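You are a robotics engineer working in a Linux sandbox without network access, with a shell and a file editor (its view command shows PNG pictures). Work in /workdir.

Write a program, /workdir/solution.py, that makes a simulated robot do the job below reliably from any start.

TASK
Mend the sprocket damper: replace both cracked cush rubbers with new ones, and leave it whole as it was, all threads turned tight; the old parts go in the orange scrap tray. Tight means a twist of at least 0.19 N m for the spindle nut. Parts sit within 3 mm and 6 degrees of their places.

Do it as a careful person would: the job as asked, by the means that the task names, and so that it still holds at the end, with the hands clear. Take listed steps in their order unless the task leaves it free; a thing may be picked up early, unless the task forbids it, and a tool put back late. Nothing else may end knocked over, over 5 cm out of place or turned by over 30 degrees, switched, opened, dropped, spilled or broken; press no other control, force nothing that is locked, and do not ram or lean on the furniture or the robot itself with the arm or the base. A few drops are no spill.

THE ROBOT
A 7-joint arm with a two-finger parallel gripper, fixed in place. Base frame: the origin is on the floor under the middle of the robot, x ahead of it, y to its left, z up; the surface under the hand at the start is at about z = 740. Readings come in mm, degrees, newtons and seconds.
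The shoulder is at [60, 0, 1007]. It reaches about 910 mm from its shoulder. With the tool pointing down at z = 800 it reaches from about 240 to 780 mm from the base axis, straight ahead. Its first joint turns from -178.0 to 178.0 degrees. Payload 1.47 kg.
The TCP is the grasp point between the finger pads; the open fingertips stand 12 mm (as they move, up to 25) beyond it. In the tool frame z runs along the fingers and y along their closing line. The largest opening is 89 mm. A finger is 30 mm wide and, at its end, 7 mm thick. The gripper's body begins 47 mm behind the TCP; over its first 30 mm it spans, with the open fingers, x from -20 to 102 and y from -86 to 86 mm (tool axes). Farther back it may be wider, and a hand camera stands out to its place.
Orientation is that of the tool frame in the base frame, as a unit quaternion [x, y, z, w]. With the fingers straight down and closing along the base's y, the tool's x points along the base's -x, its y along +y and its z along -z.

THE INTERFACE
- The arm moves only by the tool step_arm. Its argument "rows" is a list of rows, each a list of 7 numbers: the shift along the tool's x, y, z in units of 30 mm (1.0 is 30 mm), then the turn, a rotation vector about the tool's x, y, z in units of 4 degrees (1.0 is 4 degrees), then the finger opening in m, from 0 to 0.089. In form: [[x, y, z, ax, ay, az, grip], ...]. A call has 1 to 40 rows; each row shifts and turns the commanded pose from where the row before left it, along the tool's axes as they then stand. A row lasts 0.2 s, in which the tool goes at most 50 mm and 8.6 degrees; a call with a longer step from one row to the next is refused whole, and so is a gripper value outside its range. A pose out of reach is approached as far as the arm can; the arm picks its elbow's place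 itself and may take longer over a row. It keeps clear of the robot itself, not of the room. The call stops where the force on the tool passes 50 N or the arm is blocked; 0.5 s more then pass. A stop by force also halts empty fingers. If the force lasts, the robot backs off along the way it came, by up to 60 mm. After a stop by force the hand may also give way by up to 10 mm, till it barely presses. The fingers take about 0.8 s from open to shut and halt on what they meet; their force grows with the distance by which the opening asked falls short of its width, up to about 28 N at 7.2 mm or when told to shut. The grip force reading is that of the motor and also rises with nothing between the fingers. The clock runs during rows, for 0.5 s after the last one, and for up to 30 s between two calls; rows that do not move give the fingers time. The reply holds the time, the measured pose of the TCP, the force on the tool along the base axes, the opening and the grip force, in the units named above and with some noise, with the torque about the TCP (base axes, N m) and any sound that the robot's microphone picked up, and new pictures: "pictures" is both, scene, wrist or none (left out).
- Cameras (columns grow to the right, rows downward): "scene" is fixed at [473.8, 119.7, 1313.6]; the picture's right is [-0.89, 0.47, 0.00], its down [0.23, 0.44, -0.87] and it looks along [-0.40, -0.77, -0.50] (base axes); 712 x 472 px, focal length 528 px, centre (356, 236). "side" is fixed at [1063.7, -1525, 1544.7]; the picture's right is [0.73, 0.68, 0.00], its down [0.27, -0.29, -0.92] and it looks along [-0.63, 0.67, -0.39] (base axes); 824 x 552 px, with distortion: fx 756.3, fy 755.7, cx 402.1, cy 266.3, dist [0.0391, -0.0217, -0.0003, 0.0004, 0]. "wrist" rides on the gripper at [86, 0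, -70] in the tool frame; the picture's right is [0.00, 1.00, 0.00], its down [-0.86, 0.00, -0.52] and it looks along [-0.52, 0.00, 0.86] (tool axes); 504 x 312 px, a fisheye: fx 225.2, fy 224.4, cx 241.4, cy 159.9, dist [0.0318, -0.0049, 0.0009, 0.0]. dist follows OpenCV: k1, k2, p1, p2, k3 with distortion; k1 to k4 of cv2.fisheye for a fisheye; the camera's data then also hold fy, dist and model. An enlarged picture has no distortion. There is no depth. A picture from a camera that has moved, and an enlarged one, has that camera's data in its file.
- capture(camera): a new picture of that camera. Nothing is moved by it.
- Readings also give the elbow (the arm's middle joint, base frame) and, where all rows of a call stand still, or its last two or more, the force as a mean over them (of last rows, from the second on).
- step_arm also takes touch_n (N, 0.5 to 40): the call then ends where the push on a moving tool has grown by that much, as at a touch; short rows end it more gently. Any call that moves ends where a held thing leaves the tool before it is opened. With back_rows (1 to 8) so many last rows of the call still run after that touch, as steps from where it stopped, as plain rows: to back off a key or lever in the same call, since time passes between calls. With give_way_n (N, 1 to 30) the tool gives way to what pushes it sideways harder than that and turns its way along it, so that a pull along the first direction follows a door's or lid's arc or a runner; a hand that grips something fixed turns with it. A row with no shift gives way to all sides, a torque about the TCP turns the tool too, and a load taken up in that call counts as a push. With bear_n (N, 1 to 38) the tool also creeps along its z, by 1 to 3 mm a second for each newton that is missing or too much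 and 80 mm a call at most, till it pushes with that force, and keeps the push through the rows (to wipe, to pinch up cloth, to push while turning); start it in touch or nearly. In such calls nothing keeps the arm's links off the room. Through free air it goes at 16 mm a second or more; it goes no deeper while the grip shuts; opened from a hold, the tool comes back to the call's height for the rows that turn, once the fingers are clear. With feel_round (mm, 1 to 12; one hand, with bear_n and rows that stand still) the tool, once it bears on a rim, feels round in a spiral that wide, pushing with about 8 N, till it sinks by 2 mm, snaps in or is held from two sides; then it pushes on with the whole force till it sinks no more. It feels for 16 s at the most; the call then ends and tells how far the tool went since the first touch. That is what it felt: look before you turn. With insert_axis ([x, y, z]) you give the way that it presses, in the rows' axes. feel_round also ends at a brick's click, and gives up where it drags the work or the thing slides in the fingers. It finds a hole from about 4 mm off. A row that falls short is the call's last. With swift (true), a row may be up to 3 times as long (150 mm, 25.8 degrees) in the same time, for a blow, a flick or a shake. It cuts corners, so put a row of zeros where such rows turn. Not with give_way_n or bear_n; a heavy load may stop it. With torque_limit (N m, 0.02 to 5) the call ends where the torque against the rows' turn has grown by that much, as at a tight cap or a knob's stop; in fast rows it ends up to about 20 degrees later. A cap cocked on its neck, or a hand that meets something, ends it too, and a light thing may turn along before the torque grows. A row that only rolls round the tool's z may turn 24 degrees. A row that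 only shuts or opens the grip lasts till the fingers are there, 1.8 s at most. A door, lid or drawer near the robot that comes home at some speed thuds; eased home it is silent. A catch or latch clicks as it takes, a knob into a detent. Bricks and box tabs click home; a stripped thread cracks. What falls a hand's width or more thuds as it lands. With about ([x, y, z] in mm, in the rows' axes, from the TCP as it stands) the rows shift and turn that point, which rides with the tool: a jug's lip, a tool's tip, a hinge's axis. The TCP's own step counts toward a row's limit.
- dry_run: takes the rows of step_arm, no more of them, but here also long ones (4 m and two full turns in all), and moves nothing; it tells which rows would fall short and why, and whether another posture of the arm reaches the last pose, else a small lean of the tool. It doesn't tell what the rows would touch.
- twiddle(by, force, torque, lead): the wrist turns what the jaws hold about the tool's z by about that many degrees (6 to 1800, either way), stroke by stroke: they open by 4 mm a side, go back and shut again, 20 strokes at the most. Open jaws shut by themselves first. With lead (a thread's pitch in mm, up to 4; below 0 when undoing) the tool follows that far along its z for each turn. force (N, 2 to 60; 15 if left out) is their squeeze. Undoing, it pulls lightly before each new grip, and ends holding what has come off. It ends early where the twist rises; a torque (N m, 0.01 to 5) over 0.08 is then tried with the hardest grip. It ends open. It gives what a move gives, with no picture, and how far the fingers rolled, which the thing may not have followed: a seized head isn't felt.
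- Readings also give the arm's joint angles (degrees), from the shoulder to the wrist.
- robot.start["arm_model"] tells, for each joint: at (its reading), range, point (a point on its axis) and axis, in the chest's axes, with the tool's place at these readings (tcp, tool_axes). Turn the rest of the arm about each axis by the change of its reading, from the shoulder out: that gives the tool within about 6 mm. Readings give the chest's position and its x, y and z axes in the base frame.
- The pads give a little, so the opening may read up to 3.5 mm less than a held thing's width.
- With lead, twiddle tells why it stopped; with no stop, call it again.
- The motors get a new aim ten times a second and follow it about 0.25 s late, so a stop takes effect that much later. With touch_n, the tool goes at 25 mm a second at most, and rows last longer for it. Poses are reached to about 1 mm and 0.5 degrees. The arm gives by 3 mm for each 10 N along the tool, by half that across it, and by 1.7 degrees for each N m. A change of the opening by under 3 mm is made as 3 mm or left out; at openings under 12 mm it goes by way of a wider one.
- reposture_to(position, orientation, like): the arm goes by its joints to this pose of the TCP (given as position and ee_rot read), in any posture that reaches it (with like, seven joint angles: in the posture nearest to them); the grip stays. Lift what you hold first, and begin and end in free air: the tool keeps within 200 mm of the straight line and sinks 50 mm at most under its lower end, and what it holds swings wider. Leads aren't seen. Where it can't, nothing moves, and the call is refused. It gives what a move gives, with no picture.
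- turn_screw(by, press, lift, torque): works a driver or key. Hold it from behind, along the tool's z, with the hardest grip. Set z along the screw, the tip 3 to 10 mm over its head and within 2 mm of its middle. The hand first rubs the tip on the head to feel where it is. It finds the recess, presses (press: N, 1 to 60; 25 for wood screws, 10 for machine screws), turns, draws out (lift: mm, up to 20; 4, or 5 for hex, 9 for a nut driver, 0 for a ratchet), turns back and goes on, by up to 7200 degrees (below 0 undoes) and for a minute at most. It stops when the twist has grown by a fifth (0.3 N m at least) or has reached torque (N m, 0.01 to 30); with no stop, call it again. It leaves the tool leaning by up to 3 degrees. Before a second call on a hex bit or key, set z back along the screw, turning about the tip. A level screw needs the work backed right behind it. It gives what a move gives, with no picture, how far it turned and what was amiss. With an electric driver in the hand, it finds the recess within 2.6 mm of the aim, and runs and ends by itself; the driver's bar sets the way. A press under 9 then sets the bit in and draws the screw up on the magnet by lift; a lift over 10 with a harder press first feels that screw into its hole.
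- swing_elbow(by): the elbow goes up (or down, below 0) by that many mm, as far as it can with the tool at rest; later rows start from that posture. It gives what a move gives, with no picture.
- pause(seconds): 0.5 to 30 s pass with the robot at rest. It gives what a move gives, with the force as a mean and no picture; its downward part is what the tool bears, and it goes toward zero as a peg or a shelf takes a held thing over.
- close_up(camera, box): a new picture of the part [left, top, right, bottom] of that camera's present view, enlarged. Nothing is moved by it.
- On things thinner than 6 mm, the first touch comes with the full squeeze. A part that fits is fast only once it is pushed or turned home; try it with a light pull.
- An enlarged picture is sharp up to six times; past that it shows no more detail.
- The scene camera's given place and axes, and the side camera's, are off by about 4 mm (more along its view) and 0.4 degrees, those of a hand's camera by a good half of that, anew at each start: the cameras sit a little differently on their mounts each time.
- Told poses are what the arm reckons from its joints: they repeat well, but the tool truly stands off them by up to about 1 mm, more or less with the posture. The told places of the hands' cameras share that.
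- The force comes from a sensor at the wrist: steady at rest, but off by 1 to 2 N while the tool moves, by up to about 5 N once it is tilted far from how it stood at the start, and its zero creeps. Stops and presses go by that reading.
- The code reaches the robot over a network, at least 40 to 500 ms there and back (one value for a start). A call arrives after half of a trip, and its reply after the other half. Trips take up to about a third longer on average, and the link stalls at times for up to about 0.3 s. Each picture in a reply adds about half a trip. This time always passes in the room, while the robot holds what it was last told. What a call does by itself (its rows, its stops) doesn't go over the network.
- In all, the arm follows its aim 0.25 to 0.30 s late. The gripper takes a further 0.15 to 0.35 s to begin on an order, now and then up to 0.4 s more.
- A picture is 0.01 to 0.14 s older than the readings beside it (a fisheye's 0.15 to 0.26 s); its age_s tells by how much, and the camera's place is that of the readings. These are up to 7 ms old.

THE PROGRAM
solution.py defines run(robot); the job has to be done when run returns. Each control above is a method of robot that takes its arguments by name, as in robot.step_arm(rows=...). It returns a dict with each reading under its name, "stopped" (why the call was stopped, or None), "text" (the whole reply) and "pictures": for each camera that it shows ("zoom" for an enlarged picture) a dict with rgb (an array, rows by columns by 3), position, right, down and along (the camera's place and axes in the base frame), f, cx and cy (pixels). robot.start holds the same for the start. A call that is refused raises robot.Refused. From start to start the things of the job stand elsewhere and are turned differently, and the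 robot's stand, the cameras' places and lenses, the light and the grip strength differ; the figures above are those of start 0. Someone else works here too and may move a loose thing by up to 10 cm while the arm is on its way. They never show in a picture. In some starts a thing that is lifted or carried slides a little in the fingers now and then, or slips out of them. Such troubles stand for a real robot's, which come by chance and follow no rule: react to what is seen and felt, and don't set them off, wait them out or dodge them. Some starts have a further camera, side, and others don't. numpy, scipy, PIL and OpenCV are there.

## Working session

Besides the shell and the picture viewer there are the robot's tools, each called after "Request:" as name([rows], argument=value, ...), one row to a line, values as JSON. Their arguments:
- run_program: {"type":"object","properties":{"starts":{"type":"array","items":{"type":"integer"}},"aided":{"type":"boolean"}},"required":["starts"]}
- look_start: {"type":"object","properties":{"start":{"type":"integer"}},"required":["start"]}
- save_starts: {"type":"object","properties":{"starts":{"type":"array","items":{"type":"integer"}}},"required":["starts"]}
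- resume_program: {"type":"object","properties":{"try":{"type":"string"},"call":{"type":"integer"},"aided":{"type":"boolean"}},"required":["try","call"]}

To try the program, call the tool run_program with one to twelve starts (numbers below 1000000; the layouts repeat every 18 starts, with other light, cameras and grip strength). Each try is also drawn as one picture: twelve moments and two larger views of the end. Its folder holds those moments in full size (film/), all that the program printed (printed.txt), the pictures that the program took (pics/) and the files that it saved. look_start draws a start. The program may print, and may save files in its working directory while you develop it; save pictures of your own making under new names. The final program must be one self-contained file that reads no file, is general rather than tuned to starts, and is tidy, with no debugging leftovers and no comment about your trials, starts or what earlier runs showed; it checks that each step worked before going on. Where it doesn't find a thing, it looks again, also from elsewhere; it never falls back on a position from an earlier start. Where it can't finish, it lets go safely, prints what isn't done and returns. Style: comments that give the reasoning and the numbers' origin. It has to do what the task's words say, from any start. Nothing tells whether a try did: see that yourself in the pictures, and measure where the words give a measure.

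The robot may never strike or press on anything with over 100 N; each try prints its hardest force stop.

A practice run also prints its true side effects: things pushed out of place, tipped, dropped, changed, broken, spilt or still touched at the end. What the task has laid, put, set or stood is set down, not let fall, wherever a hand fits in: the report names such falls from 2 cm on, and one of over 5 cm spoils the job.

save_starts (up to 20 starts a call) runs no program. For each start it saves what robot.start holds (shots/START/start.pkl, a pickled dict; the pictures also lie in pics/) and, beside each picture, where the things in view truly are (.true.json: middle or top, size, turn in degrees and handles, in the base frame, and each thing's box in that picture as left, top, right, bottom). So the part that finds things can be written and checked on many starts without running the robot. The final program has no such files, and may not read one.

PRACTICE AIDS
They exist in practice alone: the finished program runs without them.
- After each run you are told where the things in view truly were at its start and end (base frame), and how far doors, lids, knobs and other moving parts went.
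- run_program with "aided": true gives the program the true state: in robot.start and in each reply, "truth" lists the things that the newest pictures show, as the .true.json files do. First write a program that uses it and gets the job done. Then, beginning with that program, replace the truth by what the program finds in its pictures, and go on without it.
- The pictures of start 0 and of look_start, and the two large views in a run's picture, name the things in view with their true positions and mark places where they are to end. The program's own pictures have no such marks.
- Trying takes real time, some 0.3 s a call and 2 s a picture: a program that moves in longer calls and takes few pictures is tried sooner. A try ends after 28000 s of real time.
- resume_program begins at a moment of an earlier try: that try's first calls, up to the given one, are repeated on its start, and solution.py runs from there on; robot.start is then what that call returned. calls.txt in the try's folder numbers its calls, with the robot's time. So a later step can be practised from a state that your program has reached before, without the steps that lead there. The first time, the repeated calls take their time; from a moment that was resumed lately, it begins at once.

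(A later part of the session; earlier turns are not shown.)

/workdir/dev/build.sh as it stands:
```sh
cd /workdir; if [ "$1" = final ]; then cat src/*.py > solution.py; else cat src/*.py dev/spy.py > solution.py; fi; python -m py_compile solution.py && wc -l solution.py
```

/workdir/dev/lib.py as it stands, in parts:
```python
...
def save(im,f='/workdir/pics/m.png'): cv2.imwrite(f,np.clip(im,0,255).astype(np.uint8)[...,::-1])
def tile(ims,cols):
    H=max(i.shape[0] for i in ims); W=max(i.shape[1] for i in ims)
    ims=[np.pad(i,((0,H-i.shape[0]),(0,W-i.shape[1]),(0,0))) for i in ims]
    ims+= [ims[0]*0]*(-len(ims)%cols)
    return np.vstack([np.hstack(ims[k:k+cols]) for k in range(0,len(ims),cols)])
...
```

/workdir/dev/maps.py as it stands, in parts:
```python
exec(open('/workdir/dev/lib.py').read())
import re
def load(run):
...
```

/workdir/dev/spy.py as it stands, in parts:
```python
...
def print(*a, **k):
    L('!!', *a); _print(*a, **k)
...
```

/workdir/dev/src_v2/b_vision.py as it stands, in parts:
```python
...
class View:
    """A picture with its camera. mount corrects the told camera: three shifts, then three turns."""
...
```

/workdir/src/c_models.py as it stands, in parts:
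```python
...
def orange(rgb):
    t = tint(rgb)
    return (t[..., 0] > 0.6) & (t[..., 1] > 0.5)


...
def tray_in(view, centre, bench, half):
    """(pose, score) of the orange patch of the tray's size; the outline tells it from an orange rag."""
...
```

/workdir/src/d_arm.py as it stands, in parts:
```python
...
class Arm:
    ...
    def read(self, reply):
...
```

View /workdir/pics/m.png

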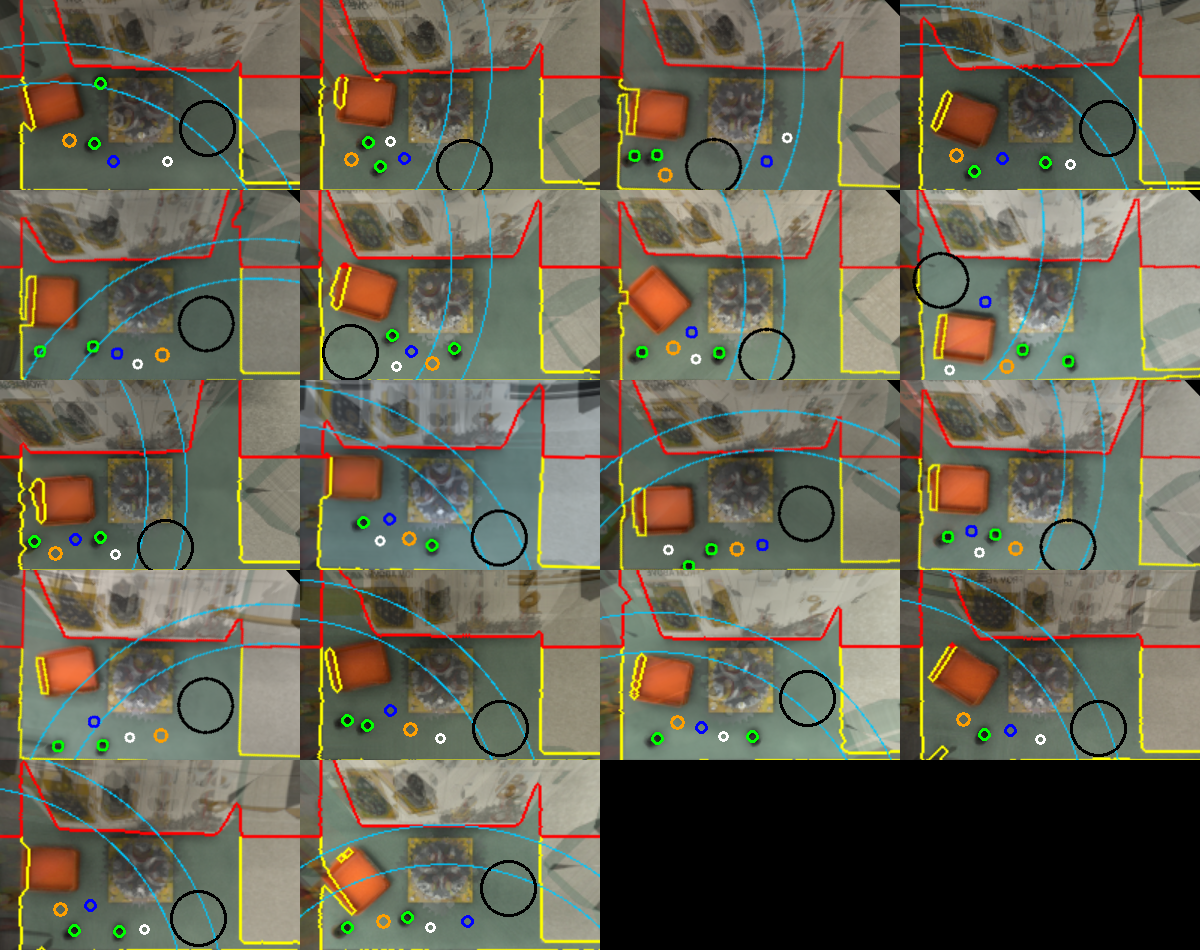

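```bash
cd /workdir && sh dev/build.sh && cat dev/show.sh
```

```text
1691 solution.py
# usage: show.sh RUN  -> the recovery-related lines of a log
grep -E '^!!|DROP|GUESS|FOUND|salvage|none|Trace|Error' runs/$1/log.txt | cut -c1-${2:-210}
```

Request:
run_program(starts=[118,119,120,121,122,123,124,125,126])

```text
start 118: the program ran to its end; ended at 1015 s after 314 calls; force stops 0; side effects: none; picture: runs/036_start118/film.png
truly, at the start (base frame, mm): black cush rubber middle [629.0, 230.0, 819.0], turned -90.0 degrees; black cush rubber middle [496.0, 107.0, 753.0], turned -139.0 degrees; black cush rubber middle [549.0, 256.0, 819.0], turned -90.0 degrees; black cush rubber middle [658.0, 126.0, 753.0], turned 6.0 degrees; black cush rubber middle [599.0, 188.0, 819.0], turned -90.0 degrees; sprocket carrier middle [585.0, 230.0, 840.0], turned -90.0 degrees; wheel spacer middle [585.0, 230.0, 874.0], turned -90.0 degrees; spindle washer middle [585.0, 230.0, 884.0], turned -90.0 degrees; spindle nut middle [585.0, 230.0, 893.0], turned -90.0 degrees; cracked cush rubber middle [549.0, 204.0, 819.0], turned -90.0 degrees; w scrap top [605.0, 6.0, 744.0], turned -104.0 degrees; sprocket damper leaflet middle [794.0, 265.0, 873.0], turned -88.0 degrees
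truly, at the end (base frame, mm): black cush rubber middle [629.0, 230.0, 819.0], turned -90.0 degrees; black cush rubber middle [599.0, 272.0, 819.0], turned -169.0 degrees; black cush rubber middle [549.0, 256.0, 819.0], turned -90.0 degrees; black cush rubber middle [550.0, 204.0, 819.0], turned -24.0 degrees; black cush rubber middle [599.0, 188.0, 819.0], turned -90.0 degrees; sprocket carrier middle [585.0, 230.0, 840.0], turned -90.0 degrees; wheel spacer middle [585.0, 230.0, 874.0], turned -86.0 degrees; spindle washer middle [585.0, 230.0, 884.0], turned -91.0 degrees; spindle nut middle [585.0, 230.0, 893.0], turned 12.0 degrees; cracked cush rubber middle [599.0, -16.0, 757.0], turned 65.0 degrees; cracked cush rubber middle [615.0, 34.0, 757.0], turned -81.0 degrees; w scrap top [605.0, 6.0, 744.0], turned -104.0 degrees; orange scrap tray middle [605.0, 6.0, 755.0], turned -104.0 degrees; sprocket damper leaflet middle [794.0, 265.0, 873.0], turned -88.0 degrees
Done: both rubbers are replaced, the nut is tight, and the old rubbers are in the tray.

start 119: the program ran to its end; ended at 947 s after 325 calls; force stops 0; side effects: none; picture: runs/036_start119/film.png
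truly, at the start (base frame, mm): black cush rubber middle [435.0, 201.0, 753.0], turned -90.0 degrees; black cush rubber middle [656.0, 150.0, 819.0], turned 180.0 degrees; black cush rubber middle [469.0, 267.0, 753.0], turned 115.0 degrees; black cush rubber middle [588.0, 101.0, 819.0], turned 180.0 degrees; sprocket carrier middle [630.0, 115.0, 840.0], turned 180.0 degrees; wheel spacer middle [630.0, 115.0, 874.0], turned 180.0 degrees; spindle washer middle [630.0, 115.0, 884.0], turned 180.0 degrees; spindle nut middle [630.0, 115.0, 893.0], turned 180.0 degrees; cracked cush rubber middle [604.0, 150.0, 819.0], turned 180.0 degrees; w scrap top [445.0, 91.0, 744.0], turned -173.0 degrees; orange scrap tray middle [445.0, 91.0, 755.0], turned -173.0 degrees
truly, at the end (base frame, mm): black cush rubber middle [604.0, 151.0, 819.0], turned -78.0 degrees; black cush rubber middle [656.0, 150.0, 819.0], turned 180.0 degrees; black cush rubber middle [672.0, 101.0, 819.0], turned 155.0 degrees; black cush rubber middle [588.0, 101.0, 819.0], turned -180.0 degrees; sprocket carrier middle [630.0, 115.0, 840.0], turned 179.0 degrees; wheel spacer middle [630.0, 115.0, 874.0], turned -52.0 degrees; spindle washer middle [630.0, 115.0, 884.0], turned -172.0 degrees; spindle nut middle [630.0, 115.0, 893.0], turned 34.0 degrees; cracked cush rubber middle [472.0, 104.0, 757.0], turned 173.0 degrees; cracked cush rubber middle [420.0, 88.0, 757.0], turned -97.0 degrees; w scrap top [445.0, 91.0, 744.0], turned -173.0 degrees; orange scrap tray middle [445.0, 91.0, 755.0], turned -173.0 degrees; sprocket damper leaflet middle [645.0, -89.0, 873.0], turned 178.0 degrees
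spacer: the fingers shut to 0.0 mm
Done: both rubbers are replaced, the nut is tight, and the old rubbers are in the tray.

start 120: the program ran to its end; ended at 489 s after 156 calls; force stops 0; side effects: none; picture: runs/036_start120/film.png
truly, at the start (base frame, mm): black cush rubber middle [388.0, -40.0, 753.0], turned 107.0 degrees; black cush rubber middle [535.0, -322.0, 819.0], turned 135.0 degrees; black cush rubber middle [423.0, -80.0, 753.0], turned -134.0 degrees; black cush rubber middle [452.0, -309.0, 819.0], turned 135.0 degrees; sprocket carrier middle [492.0, -329.0, 840.0], turned 135.0 degrees; wheel spacer middle [492.0, -329.0, 874.0], turned 135.0 degrees; spindle washer middle [492.0, -329.0, 884.0], turned 135.0 degrees; spindle nut middle [492.0, -329.0, 893.0], turned 135.0 degrees; cracked cush rubber middle [511.0, -368.0, 819.0], turned 135.0 degrees; cracked cush rubber middle [498.0, -285.0, 819.0], turned 135.0 degrees; w scrap top [356.0, -173.0, 744.0], turned 140.0 degrees; sprocket damper leaflet middle [349.0, -487.0, 873.0], turned 135.0 degrees
truly, at the end (base frame, mm): black cush rubber middle [460.0, -360.0, 819.0], turned 135.0 degrees; black cush rubber middle [388.0, -40.0, 753.0], turned 107.0 degrees; black cush rubber middle [535.0, -322.0, 819.0], turned 135.0 degrees; black cush rubber middle [423.0, -80.0, 753.0], turned -134.0 degrees; black cush rubber middle [452.0, -309.0, 819.0], turned 135.0 degrees; sprocket carrier middle [552.0, -172.0, 766.0], turned 134.0 degrees; wheel spacer middle [476.0, -62.0, 748.0], turned -175.0 degrees; spindle washer middle [636.0, -361.0, 742.0], turned -164.0 degrees; spindle nut middle [640.0, -285.0, 747.0], turned 95.0 degrees; cracked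 cush rubber middle [511.0, -368.0, 819.0], turned 135.0 degrees; cracked cush rubber middle [237.0, -218.0, 753.0], turned -90.0 degrees; w scrap top [356.0, -173.0, 744.0], turned 140.0 degrees; orange scrap tray middle [356.0, -173.0, 755.0], turned 140.0 degrees; sprocket damper leaflet middle [349.0, -487.0, 873.0], turned 135.0 degrees
Not done: the scrap tray was not found. the cracked rubber is not in the tray; the cracked rubber is not in the tray; the new rubber is not fitted; the new rubber is not fitted; the carrier is not fitted; the spacer is not fitted; the washer is not fitted; the nut is not fitted

start 121: the program ran to its end; ended at 949 s after 333 calls; force stops 0; side effects: none; picture: runs/036_start121/film.png
truly, at the start (base frame, mm): black cush rubber middle [348.0, 343.0, 753.0], turned -135.0 degrees; black cush rubber middle [449.0, 356.0, 819.0], turned -90.0 degrees; black cush rubber middle [323.0, 153.0, 753.0], turned -39.0 degrees; sprocket carrier middle [485.0, 330.0, 840.0], turned -90.0 degrees; wheel spacer middle [485.0, 330.0, 874.0], turned -90.0 degrees; spindle washer middle [485.0, 330.0, 884.0], turned -90.0 degrees; spindle nut middle [485.0, 330.0, 893.0], turned -90.0 degrees; cracked cush rubber middle [499.0, 372.0, 819.0], turned -90.0 degrees; cracked cush rubber middle [449.0, 304.0, 819.0], turned -90.0 degrees; w scrap top [461.0, 143.0, 744.0], turned 111.0 degrees; orange scrap tray middle [461.0, 143.0, 755.0], turned 111.0 degrees
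truly, at the end (base frame, mm): black cush rubber middle [450.0, 304.0, 819.0], turned -71.0 degrees; black cush rubber middle [449.0, 356.0, 819.0], turned -90.0 degrees; black cush rubber middle [499.0, 372.0, 819.0], turned -48.0 degrees; sprocket carrier middle [485.0, 330.0, 840.0], turned -90.0 degrees; wheel spacer middle [485.0, 330.0, 874.0], turned 105.0 degrees; spindle washer middle [485.0, 330.0, 884.0], turned -68.0 degrees; spindle nut middle [485.0, 330.0, 893.0], turned 133.0 degrees; cracked cush rubber middle [472.0, 118.0, 757.0], turned 96.0 degrees; cracked cush rubber middle [455.0, 166.0, 757.0], turned -165.0 degrees; w scrap top [461.0, 143.0, 744.0], turned 111.0 degrees; orange scrap tray middle [461.0, 143.0, 755.0], turned 111.0 degrees; sprocket damper leaflet middle [699.0, 314.0, 873.0], turned -91.0 degrees
spacer: the fingers shut to 0.0 mm
Done: both rubbers are replaced, the nut is tight, and the old rubbers are in the tray.

start 122: the program ran to its end; ended at 990 s after 362 calls; force stops 0; side effects: none; picture: runs/036_start122/film.png
truly, at the start (base frame, mm): black cush rubber middle [47.0, -606.0, 753.0], turned 17.0 degrees; black cush rubber middle [216.0, -561.0, 819.0], turned -135.0 degrees; black cush rubber middle [-66.0, -697.0, 753.0], turned -89.0 degrees; black cush rubber middle [203.0, -644.0, 819.0], turned -135.0 degrees; sprocket carrier middle [223.0, -604.0, 840.0], turned -135.0 degrees; wheel spacer middle [223.0, -604.0, 874.0], turned -135.0 degrees; spindle washer middle [223.0, -604.0, 884.0], turned -135.0 degrees; spindle nut middle [223.0, -604.0, 893.0], turned -135.0 degrees; cracked cush rubber middle [262.0, -584.0, 819.0], turned -135.0 degrees; cracked cush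 rubber middle [180.0, -598.0, 819.0], turned -135.0 degrees; w scrap top [62.0, -756.0, 744.0], turned -43.0 degrees
truly, at the end (base frame, mm): black cush rubber middle [262.0, -585.0, 819.0], turned -20.0 degrees; black cush rubber middle [216.0, -561.0, 819.0], turned -135.0 degrees; black cush rubber middle [179.0, -598.0, 819.0], turned -29.0 degrees; black cush rubber middle [203.0, -644.0, 819.0], turned -135.0 degrees; sprocket carrier middle [223.0, -604.0, 840.0], turned -135.0 degrees; wheel spacer middle [223.0, -604.0, 874.0], turned -91.0 degrees; spindle washer middle [223.0, -604.0, 884.0], turned -115.0 degrees; spindle nut middle [223.0, -604.0, 893.0], turned 13.0 degrees; cracked cush rubber middle [62.0, -720.0, 757.0], turned -44.0 degrees; cracked cush rubber middle [99.0, -759.0, 757.0], turned -64.0 degrees; w scrap top [66.0, -754.0, 744.0], turned -43.0 degrees; orange scrap tray middle [66.0, -754.0, 755.0], turned -43.0 degrees; sprocket damper leaflet middle [347.0, -773.0, 873.0], turned -137.0 degrees
washer: it slipped out of the fingers
spacer: it slipped out of the fingers
Done: both rubbers are replaced, the nut is tight, and the old rubbers are in the tray.

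start 123: the program ran to its end; ended at 1014 s after 330 calls; force stops 0; side effects: none; picture: runs/036_start123/film.png
truly, at the start (base frame, mm): black cush rubber middle [665.0, 247.0, 753.0], turned 84.0 degrees; black cush rubber middle [656.0, 150.0, 819.0], turned 180.0 degrees; black cush rubber middle [500.0, 211.0, 753.0], turned 103.0 degrees; black cush rubber middle [588.0, 101.0, 819.0], turned 180.0 degrees; sprocket carrier middle [630.0, 115.0, 840.0], turned 180.0 degrees; wheel spacer middle [630.0, 115.0, 874.0], turned 180.0 degrees; spindle washer middle [630.0, 115.0, 884.0], turned 180.0 degrees; spindle nut middle [630.0, 115.0, 893.0], turned 180.0 degrees; cracked cush rubber middle [604.0, 150.0, 819.0], turned 180.0 degrees; w scrap top [441.0, 94.0, 744.0], turned 16.0 degrees; orange scrap tray middle [441.0, 94.0, 755.0], turned 16.0 degrees; sprocket damper leaflet middle [618.0, -98.0, 873.0], turned 180.0 degrees
truly, at the end (base frame, mm): black cush rubber middle [605.0, 151.0, 819.0], turned 120.0 degrees; black cush rubber middle [656.0, 150.0, 819.0], turned 180.0 degrees; black cush rubber middle [672.0, 101.0, 819.0], turned 108.0 degrees; black cush rubber middle [588.0, 101.0, 819.0], turned 180.0 degrees; sprocket carrier middle [630.0, 115.0, 840.0], turned 180.0 degrees; wheel spacer middle [629.0, 115.0, 874.0], turned -77.0 degrees; spindle washer middle [630.0, 115.0, 884.0], turned 108.0 degrees; spindle nut middle [630.0, 115.0, 893.0], turned 164.0 degrees; cracked cush rubber middle [470.0, 101.0, 757.0], turned -173.0 degrees; cracked cush rubber middle [416.0, 86.0, 757.0], turned 39.0 degrees; w scrap top [441.0, 94.0, 744.0], turned 16.0 degrees; orange scrap tray middle [441.0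, 94.0, 755.0], turned 16.0 degrees; sprocket damper leaflet middle [618.0, -98.0, 873.0], turned 180.0 degrees
spacer: the fingers shut to 0.0 mm
Done: both rubbers are replaced, the nut is tight, and the old rubbers are in the tray.

start 124: the program ran to its end; ended at 976 s after 303 calls; force stops 0; side effects: none; picture: runs/036_start124/film.png
truly, at the start (base frame, mm): black cush rubber middle [553.0, -259.0, 753.0], turned -39.0 degrees; black cush rubber middle [535.0, -393.0, 819.0], turned 135.0 degrees; black cush rubber middle [404.0, -112.0, 753.0], turned -126.0 degrees; sprocket carrier middle [492.0, -399.0, 840.0], turned 135.0 degrees; wheel spacer middle [492.0, -399.0, 874.0], turned 135.0 degrees; spindle washer middle [492.0, -399.0, 884.0], turned 135.0 degrees; spindle nut middle [492.0, -399.0, 893.0], turned 135.0 degrees; cracked cush rubber middle [511.0, -439.0, 819.0], turned 135.0 degrees; cracked cush rubber middle [498.0, -356.0, 819.0], turned 135.0 degrees; w scrap top [342.0, -253.0, 744.0], turned -178.0 degrees; sprocket damper leaflet middle [317.0, -530.0, 873.0], turned 137.0 degrees; orange scrap tray middle [342.0, -253.0, 755.0], turned -178.0 degrees
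truly, at the end (base frame, mm): black cush rubber middle [499.0, -356.0, 819.0], turned -100.0 degrees; black cush rubber middle [535.0, -393.0, 819.0], turned 135.0 degrees; black cush rubber middle [512.0, -439.0, 819.0], turned -145.0 degrees; sprocket carrier middle [492.0, -399.0, 840.0], turned 135.0 degrees; wheel spacer middle [492.0, -400.0, 874.0], turned 149.0 degrees; spindle washer middle [492.0, -399.0, 884.0], turned -146.0 degrees; spindle nut middle [492.0, -399.0, 893.0], turned -177.0 degrees; cracked cush rubber middle [370.0, -254.0, 757.0], turned 167.0 degrees; cracked cush rubber middle [317.0, -257.0, 757.0], turned -95.0 degrees; w scrap top [342.0, -253.0, 744.0], turned -178.0 degrees; orange scrap tray middle [342.0, -253.0, 755.0], turned -178.0 degrees; sprocket damper leaflet middle [317.0, -530.0, 873.0], turned 137.0 degrees
Done: both rubbers are replaced, the nut is tight, and the old rubbers are in the tray.

start 125: the program ran to its end; ended at 984 s after 326 calls; force stops 0; side effects: none; picture: runs/036_start125/film.png
truly, at the start (base frame, mm): black cush rubber middle [201.0, 621.0, 753.0], turned -65.0 degrees; black cush rubber middle [322.0, 606.0, 819.0], turned -135.0 degrees; black cush rubber middle [262.0, 731.0, 753.0], turned -27.0 degrees; black cush rubber middle [309.0, 523.0, 819.0], turned -135.0 degrees; sprocket carrier middle [329.0, 562.0, 840.0], turned -135.0 degrees; wheel spacer middle [329.0, 562.0, 874.0], turned -135.0 degrees; spindle washer middle [329.0, 562.0, 884.0], turned -135.0 degrees; spindle nut middle [329.0, 562.0, 893.0], turned -135.0 degrees; cracked cush rubber middle [368.0, 582.0, 819.0], turned -135.0 degrees; cracked cush rubber middle [285.0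, 569.0, 819.0], turned -135.0 degrees; w scrap top [130.0, 490.0, 744.0], turned -126.0 degrees; sprocket damper leaflet middle [463.0, 402.0, 873.0], turned -132.0 degrees
truly, at the end (base frame, mm): black cush rubber middle [286.0, 570.0, 819.0], turned -17.0 degrees; black cush rubber middle [322.0, 606.0, 819.0], turned -135.0 degrees; black cush rubber middle [368.0, 583.0, 819.0], turned 61.0 degrees; black cush rubber middle [309.0, 523.0, 819.0], turned -135.0 degrees; sprocket carrier middle [329.0, 562.0, 840.0], turned -135.0 degrees; wheel spacer middle [329.0, 563.0, 874.0], turned -173.0 degrees; spindle washer middle [329.0, 562.0, 884.0], turned 151.0 degrees; spindle nut middle [329.0, 562.0, 893.0], turned -53.0 degrees; cracked cush rubber middle [116.0, 472.0, 757.0], turned -80.0 degrees; cracked cush rubber middle [156.0, 508.0, 757.0], turned -102.0 degrees; w scrap top [130.0, 490.0, 744.0], turned -126.0 degrees; orange scrap tray middle [130.0, 490.0, 755.0], turned -126.0 degrees; sprocket damper leaflet middle [463.0, 402.0, 873.0], turned -132.0 degrees
Done: both rubbers are replaced, the nut is tight, and the old rubbers are in the tray.

start 126: the program ran to its end; ended at 917 s after 305 calls; force stops 0; side effects: none; picture: runs/036_start126/film.png
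truly, at the start (base frame, mm): black cush rubber middle [193.0, -469.0, 753.0], turned -89.0 degrees; black cush rubber middle [100.0, -606.0, 819.0], turned 90.0 degrees; black cush rubber middle [205.0, -296.0, 753.0], turned -70.0 degrees; sprocket carrier middle [65.0, -580.0, 840.0], turned 90.0 degrees; wheel spacer middle [65.0, -580.0, 874.0], turned 90.0 degrees; spindle washer middle [65.0, -580.0, 884.0], turned 90.0 degrees; spindle nut middle [65.0, -580.0, 893.0], turned 90.0 degrees; cracked cush rubber middle [51.0, -622.0, 819.0], turned 90.0 degrees; cracked cush rubber middle [100.0, -554.0, 819.0], turned 90.0 degrees; w scrap top [89.0, -394.0, 744.0], turned 86.0 degrees; orange scrap tray middle [89.0, -394.0, 755.0], turned 86.0 degrees; sprocket damper leaflet middle [-136.0, -497.0, 873.0], turned 90.0 degrees
truly, at the end (base frame, mm): black cush rubber middle [100.0, -555.0, 819.0], turned -150.0 degrees; black cush rubber middle [100.0, -606.0, 819.0], turned 90.0 degrees; black cush rubber middle [51.0, -622.0, 819.0], turned -34.0 degrees; sprocket carrier middle [65.0, -580.0, 840.0], turned 90.0 degrees; wheel spacer middle [65.0, -580.0, 874.0], turned 118.0 degrees; spindle washer middle [65.0, -581.0, 884.0], turned 16.0 degrees; spindle nut middle [65.0, -580.0, 893.0], turned -163.0 degrees; cracked cush rubber middle [99.0, -372.0, 757.0], turned 71.0 degrees; cracked cush rubber middle [86.0, -420.0, 757.0], turned 175.0 degrees; w scrap top [89.0, -394.0, 744.0], turned 86.0 degrees; orange scrap tray middle [89.0, -394.0, 755.0], turned 86.0 degrees; sprocket damper leaflet middle [-136.0, -497.0, 873.0], turned 90.0 degrees
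Done: both rubbers are replaced, the nut is tight, and the old rubbers are in the tray.
```

```bash
cd /workdir && grep SURVEY runs/036_start120/log.txt; grep -A70 -m1 '> scrap' runs/036_start120/log.txt | cut -c1-170 | head -40; ls runs/036_start120/pics | tail -50 | tr '\n' ' '; for s in 119 121 123; do grep -B9 -A1 '!! spacer' runs/036_start$s/log.txt | cut -c1-150; grep FOUND runs/036_start$s/log.txt; done
```

```text
  SURVEY z 740.4 mount [-0.5  1.4  4.1  0.4  0.   0.1] hub [ 491.7 -329.4] None tray [ 357.8 -171.1  740.4  134.2] spares [(array([424.2, -83.4]), 'bench'), (array([389.7, -42.9]), 'bench')]
> scrap cracked rubber #111 t414
> find_tray #111 t414
      #112 t418 step 13  [356.7, -172.8, 967.0] F [0.2, -0.3, 0.4] gap 26.8 27.8 q1 +4 q7 0.8 ez 1295  
      #113 t419 step 2  [357.3, -171.7, 966.8] F [-0.3, -0.2, 0.0] gap 26.8 28.3 q1 +4 q7 1.1 ez 1295  
      #115 t422 step 6  [487.4, -171.7, 967.8] F [-0.3, 0.0, 0.3] gap 26.8 27.6 q1 +1 q7 0.0 ez 1300  
      #116 t423 step 2  [486.7, -171.9, 967.5] F [-0.4, -0.1, 0.1] gap 26.8 27.7 q1 +1 q7 -0.1 ez 1300  
      #118 t425 step 6  [422.3, -59.2, 966.7] F [-0.2, 0.1, 0.0] gap 26.8 27.3 q1 -5 q7 -1.5 ez 1299  
      #119 t427 step 2  [422.6, -59.6, 966.7] F [-0.2, -0.2, 0.2] gap 26.8 27.7 q1 -5 q7 -1.9 ez 1301  
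      #121 t429 step 6  [362.3, -172.8, 967.1] F [-0.1, 0.0, 0.0] gap 26.8 27.6 q1 +5 q7 1.6 ez 1296  
      #122 t430 step 2  [362.5, -172.6, 967.0] F [-0.4, 0.1, 0.0] gap 26.8 28.4 q1 +5 q7 1.3 ez 1296  
      #124 t433 step 6  [292.8, -59.0, 966.8] F [0.0, -0.2, -0.3] gap 26.8 27.9 q1 -3 q7 -2.1 ez 1239  
      #125 t434 step 2  [293.1, -59.5, 967.0] F [-0.1, -0.2, 0.0] gap 26.8 27.5 q1 -3 q7 -2.1 ez 1239  
      #127 t438 step 9  [291.8, -284.3, 966.6] F [-0.3, 0.0, 0.1] gap 26.8 27.9 q1 +15 q7 4.2 ez 1300  
      #128 t439 step 2  [291.6, -284.0, 967.7] F [-0.2, 0.0, -0.1] gap 26.8 27.6 q1 +15 q7 4.2 ez 1299  
      #130 t442 step 6  [422.7, -284.5, 966.6] F [-0.3, 0.0, 0.1] gap 26.8 27.8 q1 +10 q7 0.4 ez 1301  
      #131 t443 step 2  [421.7, -284.6, 967.7] F [-0.1, 0.0, 0.0] gap 26.8 28.4 q1 +10 q7 0.4 ez 1301  
      #133 t445 step 6  [351.7, -174.8, 966.9] F [-0.5, 0.0, -0.3] gap 26.8 28.4 q1 +6 q7 1.9 ez 1294  
      #134 t446 step 2  [351.8, -174.7, 967.1] F [-0.2, 0.2, 0.2] gap 26.8 27.9 q1 +6 q7 1.7 ez 1293  
      #136 t450 step 11  [608.9, -104.2, 968.6] F [-0.2, 0.2, 0.4] gap 26.8 27.9 q1 -3 q7 0.9 ez 1272  
      #137 t451 step 2  [608.4, -104.4, 968.1] F [-0.1, 0.2, 0.1] gap 26.8 28.0 q1 -3 q7 0.9 ez 1272  
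      #139 t456 step 15  [425.3, -423.5, 968.1] F [-0.2, 0.0, 0.1] gap 26.8 27.9 q1 +13 q7 -3.4 ez 1270  
      #140 t457 step 2  [424.1, -423.2, 966.8] F [0.1, 0.2, 0.1] gap 26.8 27.5 q1 +13 q7 -3.7 ez 1271  
      #142 t460 step 6  [541.0, -355.7, 967.2] F [-0.1, 0.1, 0.2] gap 26.8 27.9 q1 +4 q7 -1.7 ez 1248  
      #143 t461 step 2  [541.3, -355.5, 966.9] F [-0.1, 0.1, 0.2] gap 26.8 28.3 q1 +5 q7 -1.7 ez 1248  
      #145 t463 step 6  [608.3, -239.3, 967.7] F [-0.3, -0.2, 0.1] gap 26.8 28.5 q1 +1 q7 -0.5 ez 1248  
      #146 t465 step 2  [608.2, -239.6, 967.7] F [-0.3, 0.0, 0.1] gap 26.8 27.8 q1 +1 q7 -0.5 ez 1248  
!! Not done: the scrap tray was not found. the cracked rubber is not in the tray; the cracked rubber is not in the tray; the new rubber is not fitted; the new rubber is n
> stand_down #147 t465
> park cracked rubber #147 t465
  HEAD 5 room 21 [ 235.7 -217.4  740.4]
      #148 t469 step 15  [235.5, -217.6, 966.1] F [-0.3, 0.1, 0.4] gap 26.8 27.9 q1 +16 q7 -46.7 ez 1263  
      #149 t472 step 9  [235.5, -217.2, 818.9] F [-0.2, 0.3, 0.0] gap 26.8 27.9 q1 +17 q7 -47.1 ez 1295  
      #150 t474 step 8 {'touch_n': 3} [235.9, -218.2, 783.0] F [0.0, -0.2, 0.2] gap 26.8 27.7 q1 +18 q7 -48.4 ez 1303  
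      #151 t476 step 10 {'touch_n': 2} [236.5, -218.6, 779.3] F [0.1, -0.1, 0.5] gap 26.8 28.6 q1 +18 q7 -48.7 ez 1303 row 5: TOUCH now lies on the row's line, as far alo
      #152 t477 step 1  [236.5, -218.6, 779.3] F [-0.1, 0.1, 0.3] gap 41.6 0.0 q1 +18 q7 -48.7 ez 1303  
      #153 t479 step 4  [236.2, -218.5, 799.8] F [0.0, 0.1, 0.3] gap 41.6 0.1 q1 +18 q7 -47.7 ez 1301  
      #154 t481 step 4  [237.3, -217.5, 854.6] F [-0.2, -0.1, 0.1] gap 41.6 0.3 q1 +17 q7 -46.4 ez 1286  
  SIGHT cracked rubber [(array([ 237.2, -219.7,  740.4,    0. ]), np.float32(0.7715423))] [ 236.9 -219.3  740.4    0. ] None
      #156 t489 step 9 {'touch_n': 20} [236.6, -218.3, 1019.7] F [-0.1, 0.1, 0.3] gap 41.6 0.0 q1 +18 q7 -46.2 ez 1261  
021_zoom.json 021_zoom.png 022_zoom.json 022_zoom.png 025_wrist.json 025_wrist.png 026_zoom.json 026_zoom.png 027_zoom.json 027_zoom.png 054_zoom.json 054_zoom.png 072_zoom.json 072_zoom.png 090_zoom.json 090_zoom.png 111_zoom.json 111_zoom.png 116_zoom.json 116_zoom.png 119_zoom.json 119_zoom.png 122_zoom.json 122_zoom.png 133_wrist.json 133_wrist.png 136_wrist.json 136_wrist.png 140_wrist.json 140_wrist.png 143_wrist.json 143_wrist.png 146_wrist.json 146_wrist.png 149_wrist.json 149_wrist.png 152_wrist.json 152_wrist.png 155_wrist.json 155_wrist.png 159_wrist.json 159_wrist.png 162_wrist.json 162_wrist.png 165_wrist.json 165_wrist.png 168_wrist.json 168_wrist.png 177_zoom.json 177_zoom.png   FOUND ON SEAT carrier True [630.1 114.9 814.9  53.1] seat [630.1 114.9 814.9  53.6] score 0.64
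> pick_up spacer #227 t606
  HEAD 250 room 60 [398.7 250.3 740.9]
      #228 t610 step 12  [397.8, 250.3, 957.4] F [-0.1, 1.1, 0.7] gap 39.6 0.0 q1 +14 q7 148.2 ez 1304  
      #229 t612 step 7  [398.8, 250.6, 844.8] F [0.2, 0.9, 0.8] gap 39.6 0.0 q1 +13 q7 146.1 ez 1298  
  SIGHT spacer scores 0.94 0.09 [399.  249.8 740.9   0. ] None
      #231 t613 step 5  [398.8, 249.5, 788.0] F [-0.1, 1.1, 0.3] gap 39.6 0.1 q1 +12 q7 143.6 ez 1287  
      #232 t615 step 6 {'touch_n': 4} [399.3, 250.0, 769.8] F [0.2, 0.8, 0.3] gap 39.6 0.0 q1 +15 q7 141.4 ez 1281  
      #233 t617 step 1  [399.3, 249.9, 769.7] F [0.1, 0.8, 0.4] gap 0.0 22.7 q1 +15 q7 141.4 ez 1281  
!! spacer: the fingers shut to 0.0 mm
      #234 t625 step 19 {'touch_n': 20} [398.7, 249.2, 957.5] F [0.1, 0.9, 0.6] gap 0.0 22.9 q1 +15 q7 148.4 ez 1304  
  FOUND ON SEAT carrier True [630.1 114.9 814.9  53.1] seat [630.1 114.9 814.9  53.6] score 0.64
  FOUND spacer score 0.79 loose [349.1 179.3 746.3] tilt 0 None
  FOUND ON SEAT carrier True [484.8 329.7 814.3   0.1] seat [484.8 329.7 814.3  -0.1] score 0.69
> pick_up spacer #231 t591
  HEAD 160 room 26 [344.3 405.2 740.3]
      #232 t593 step 6  [344.6, 405.4, 956.7] F [-0.6, -0.2, 0.1] gap 39.6 0.1 q1 -46 q7 -100.3 ez 1292  
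      #233 t595 step 7  [343.8, 405.5, 843.4] F [-0.4, 0.0, 0.0] gap 39.6 0.0 q1 -43 q7 -91.4 ez 1270  
  SIGHT spacer scores 0.78 0.11 [344.2 405.7 740.3   0. ] None
      #235 t597 step 5  [343.8, 406.1, 788.0] F [-0.3, 0.0, -0.1] gap 39.6 0.0 q1 -39 q7 -86.5 ez 1249  
      #236 t599 step 6 {'touch_n': 4} [343.9, 405.6, 767.7] F [-0.4, -0.3, -0.1] gap 39.6 0.0 q1 -38 q7 -84.8 ez 1241  
      #237 t600 step 1  [343.7, 405.6, 767.7] F [-0.6, -0.2, 0.1] gap 0.0 22.5 q1 -37 q7 -84.2 ez 1241  
!! spacer: the fingers shut to 0.0 mm
      #238 t608 step 19 {'touch_n': 20} [343.9, 405.8, 956.8] F [-0.4, -0.1, -0.2] gap 0.0 23.1 q1 -48 q7 -99.5 ez 1292  
  FOUND ON SEAT carrier True [484.8 329.7 814.3   0.1] seat [484.8 329.7 814.3  -0.1] score 0.69
  FOUND spacer score 0.84 loose [365.6 456.6 747.5] tilt 1 None
  FOUND ON SEAT carrier True [629.8 114.8 814.   53.7] seat [629.8 114.8 814.   54. ] score 0.59
> pick_up spacer #233 t653
  HEAD 285 room 21 [514.5 290.6 740. ]
      #234 t656 step 10  [514.7, 290.6, 956.0] F [0.1, -0.4, 0.3] gap 40.0 0.0 q1 +4 q7 107.2 ez 1278  
      #235 t659 step 7  [514.7, 290.6, 843.0] F [0.0, 0.0, 0.6] gap 40.0 0.1 q1 +3 q7 106.7 ez 1259  
  SIGHT spacer scores 0.95 0.12 [514.6 290.5 740.    0. ] None
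      #237 t661 step 5  [514.6, 290.7, 787.1] F [-0.1, -0.1, 0.4] gap 40.0 0.0 q1 +3 q7 105.8 ez 1242  
      #238 t663 step 6 {'touch_n': 4} [514.8, 290.8, 768.4] F [0.1, -0.1, 0.4] gap 40.0 0.1 q1 +3 q7 105.6 ez 1236  
      #239 t665 step 1  [514.8, 290.8, 768.6] F [0.1, 0.0, 0.5] gap 0.0 22.2 q1 +3 q7 105.6 ez 1236  
!! spacer: the fingers shut to 0.0 mm
      #240 t674 step 19 {'touch_n': 20} [514.1, 290.8, 956.8] F [0.0, -0.1, 0.3] gap 0.0 22.0 q1 +3 q7 106.8 ez 1279  
  FOUND ON SEAT carrier True [629.8 114.8 814.   53.7] seat [629.8 114.8 814.   54. ] score 0.59
  FOUND spacer score 0.85 loose [427.8 305.6 746.5] tilt 1 None
```

```bash
cd /workdir && cat > dev/r3.py <<'EOF'
exec(open('/workdir/dev/lib.py').read())
mount=np.array([-0.5,1.4,4.1,0.4,0,0.1]); ims=[]
for f in sorted(glob.glob('/workdir/runs/036_start120/pics/*_wrist.png'))[1:12]:
    p=json.load(open(f[:-3]+'json')); p['rgb']=cv2.imread(f)[...,::-1]; v=View(p,mount)
    pose,score=tray_in(v,np.array([357,-172.]),740.4,250)
    print(f[-14:],pose,score)
    if f[-13:-10] in ('025','133','140'):
        im=p['rgb'].copy(); ims+= [im, np.repeat(orange(v.rgb.astype(float))[...,None]*255,3,2)]
save(tile(ims,2))
EOF
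python dev/r3.py; sed -n 1,140p src/b_vision.py
```

```text
/010_wrist.png None 0
/015_wrist.png [ 345.31 -182.65  740.4    49.7 ] 0.5948791
/020_wrist.png [ 352.99 -172.36  740.4   140.14] 0.64562756
/025_wrist.png None 0
/133_wrist.png None 0
/136_wrist.png [ 358.3  -166.58  740.4   139.32] 0.4335301
/140_wrist.png [ 363.26 -171.23  740.4   139.58] 0.6896858
/143_wrist.png None 0
/146_wrist.png None 0
/149_wrist.png None 0
/152_wrist.png [ 353.1  -173.85  740.4   140.34] 0.5263041


# ------------------------------------------------------------------------------------------------
# Finding edge models in pictures. The steel parts mirror their surroundings, so their colour says
# little; the direction of their edges holds in any light.

class View:
    """A picture with its camera. mount corrects the told camera: three shifts, then three turns."""

    def __init__(self, picture, mount=(0, 0, 0, 0, 0, 0)):
        self.picture = picture
        self.rgb = np.asarray(picture['rgb'], np.float32)
        axes = np.array([picture[k] for k in ('right', 'down', 'along')], float).T
        self.origin = np.asarray(picture['position'], float) + axes @ mount[:3]
        self.axes = axes @ spun(mount[3:])

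    def project(self, points):
        """Pixels of points, by OpenCV's fisheye or pinhole model."""
        p = self.picture
        x, y, z = np.moveaxis((points - self.origin) @ self.axes, -1, 0)
        k = p.get('dist')
        if p.get('model') == 'fisheye':
            r = np.hypot(x, y) + 1e-9
            t = np.arctan2(r, z)
            s = t * np.polyval([*k[3::-1], 1], t * t) / r
            u, v = x * s, y * s
        else:
            # The limits keep points far outside the picture from folding back into it.
            z = np.maximum(z, 1e-3)
            u, v = np.clip(x / z, -2, 2), np.clip(y / z, -2, 2)
            if k is not None:
                r2 = np.minimum(u * u + v * v, 1)
                s = 1 + r2 * (k[0] + r2 * (k[1] + r2 * k[4]))
                u, v = (u * s + 2 * k[2] * u * v + k[3] * (r2 + 2 * u * u),
                        v * s + 2 * k[3] * u * v + k[2] * (r2 + 2 * v * v))
        return np.stack([p['f'] * u + p['cx'], p.get('fy', p['f']) * v + p['cy']], -1)

    def sample(self, points):
        """The colours at points, and which of the points lie within the picture."""
        uv = self.project(points).astype(np.float32)
        h, w = self.rgb.shape[:2]
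        seen = (uv[..., 0] > 1) & (uv[..., 0] < w - 2) & (uv[..., 1] > 1) & (uv[..., 1] < h - 2)
        flat = uv.reshape(uv.shape[0], -1, 2)
        rgb = cv2.remap(self.rgb, flat, None, cv2.INTER_CUBIC, borderMode=cv2.BORDER_REPLICATE)
        return np.clip(rgb, 0, 255).reshape(uv.shape[:-1] + (3,)), seen

    def masked(self, test):
        """The same view, bright where the colour passes the test and black elsewhere."""
        view = copy.copy(self)
        view.rgb = np.repeat(test(self.rgb)[..., None] * np.float32(200), 3, -1)
        return view

    def rays(self, points):
        return (points - self.origin) @ self.axes

    def drop(self, rays, z):
        """Where rays, given in the camera's axes, meet the height z."""
        rays = rays @ self.axes.T
        return self.origin[:2] + rays[..., :2] * ((z - self.origin[2]) / rays[..., 2])[..., None]


# The model of an upright thing is a table of points on its level edges: x, y, z, the outward normal
# (x, y), and the side: +1 shows only where the normal faces the camera, -1 where it faces away, 0 always.

def circle(radius, z, centre=(0, 0), count=36, side=0):
    normals = unit(np.arange(count) * 360 / count)
    return np.column_stack([at(centre + radius * normals, z), normals, np.full(count, side)])


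def polygon(sides, across, z, count):
    """count points a side, kept off the corners, where the edge has no clear direction."""
    along = np.tile((np.arange(count) + 0.5) / count - 0.5, sides) * 0.85 * across * np.tan(np.pi / sides)
    normals = unit(np.repeat(np.arange(sides), count) * 360 / sides)
    xy = normals * across / 2 + turned(normals, 90) * along[:, None]
    return np.column_stack([at(xy, z), normals, np.zeros(len(xy))])


def oblong(length, width, z, side):
    sides = zip(unit(90.0 * np.arange(4)), [length, width] * 2, [width, length] * 2)
    return np.array([[*(n * across / 2 + turned(n, 90) * t * along), z, *n, side]
                     for n, across, along in sides for t in np.linspace(-0.4, 0.4, 12)])


def placed(model, pose):
    return at(turned(model[:, :2], pose[3]), model[:, 2]) + pose[:3], turned(model[:, 3:5], pose[3])


def shown(model, pose, view):
    points, normals = placed(model, pose)
    return model[:, 5] * np.sum((view.origin - points)[:, :2] * normals, 1) >= 0


def edge_field(view, xy, z, step):
    """The edges on a level plane, as complex numbers of twice their direction, so that dark on light
    equals light on dark. Their size saturates at a contrast of 3 %, well over a camera's grain."""
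    rgb, seen = view.sample(at(xy, z))
    image = cv2.GaussianBlur(np.log(rgb + 25), (0, 0), 0.8)
    gy, gx = np.gradient(image, axis=(0, 1))
    field = ((gx + 1j * gy) ** 2).sum(-1) / ((gx * gx + gy * gy).sum(-1) + 0.03 ** 2)
    return ndimage.gaussian_filter(field * seen, 0.5).astype(np.complex64)


def match(view, templates, centre, half, step):
    """Score templates (points, normals) at every shift of grid(centre, half, step).
    1 means a clear edge in the right direction at every point; clutter averages 0.
    A handful of points could match by chance, so it cannot score in full."""
    n = int(round(half / step))
    every = np.vstack([points for points, _ in templates])
    pad = int(abs(every[:, :2] - centre[:2]).max() / step) + 2
    xy = grid(centre, (n + pad) * step, step)
    fields = {z: edge_field(view, xy, z, step) for z in set(every[:, 2])}
    scores = []
    for points, normals in templates:
        cells = np.round((points[:, :2] - centre[:2]) / step).astype(int) + pad
        turns = ((normals @ [1, -1j]) ** 2).astype(np.complex64)
        total = np.zeros((2 * n + 1, 2 * n + 1), np.complex64)
        for (i, j), turn, z in zip(cells.tolist(), turns, points[:, 2]):
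            total += fields[z][j:j + 2 * n + 1, i:i + 2 * n + 1] * turn
        scores.append(total.real / max(len(points), 24))
    return np.array(scores)


def peaks(score, apart, count):
    found = np.argwhere(score == ndimage.maximum_filter(score, int(apart)))
    return [tuple(cell) for cell in found[np.argsort(-score[tuple(found.T)])[:count]]]


def sightings(view, model, centre, z, half, step, yaws=(0,), count=5):
    """The best few (pose, score) of a model that stands at the height z, within half of centre."""
    poses = [np.array([*centre[:2], z, yaw]) for yaw in yaws]
    scores = match(view, [placed(model[shown(model, pose, view)], pose) for pose in poses], centre, half, step)
    xy, score, best = grid(centre, half, step), scores.max(0), scores.argmax(0)
    return [(np.array([*xy[cell], z, yaws[best[cell]]]), score[cell]) for cell in peaks(score, 20 / step, count)]


def search(view, model, centre, z, half, step, yaws=(0,)):
    return sightings(view, model, centre, z, half, step, yaws, 1)[0]


def edge_shifts(view, points, across, along, reach):
```

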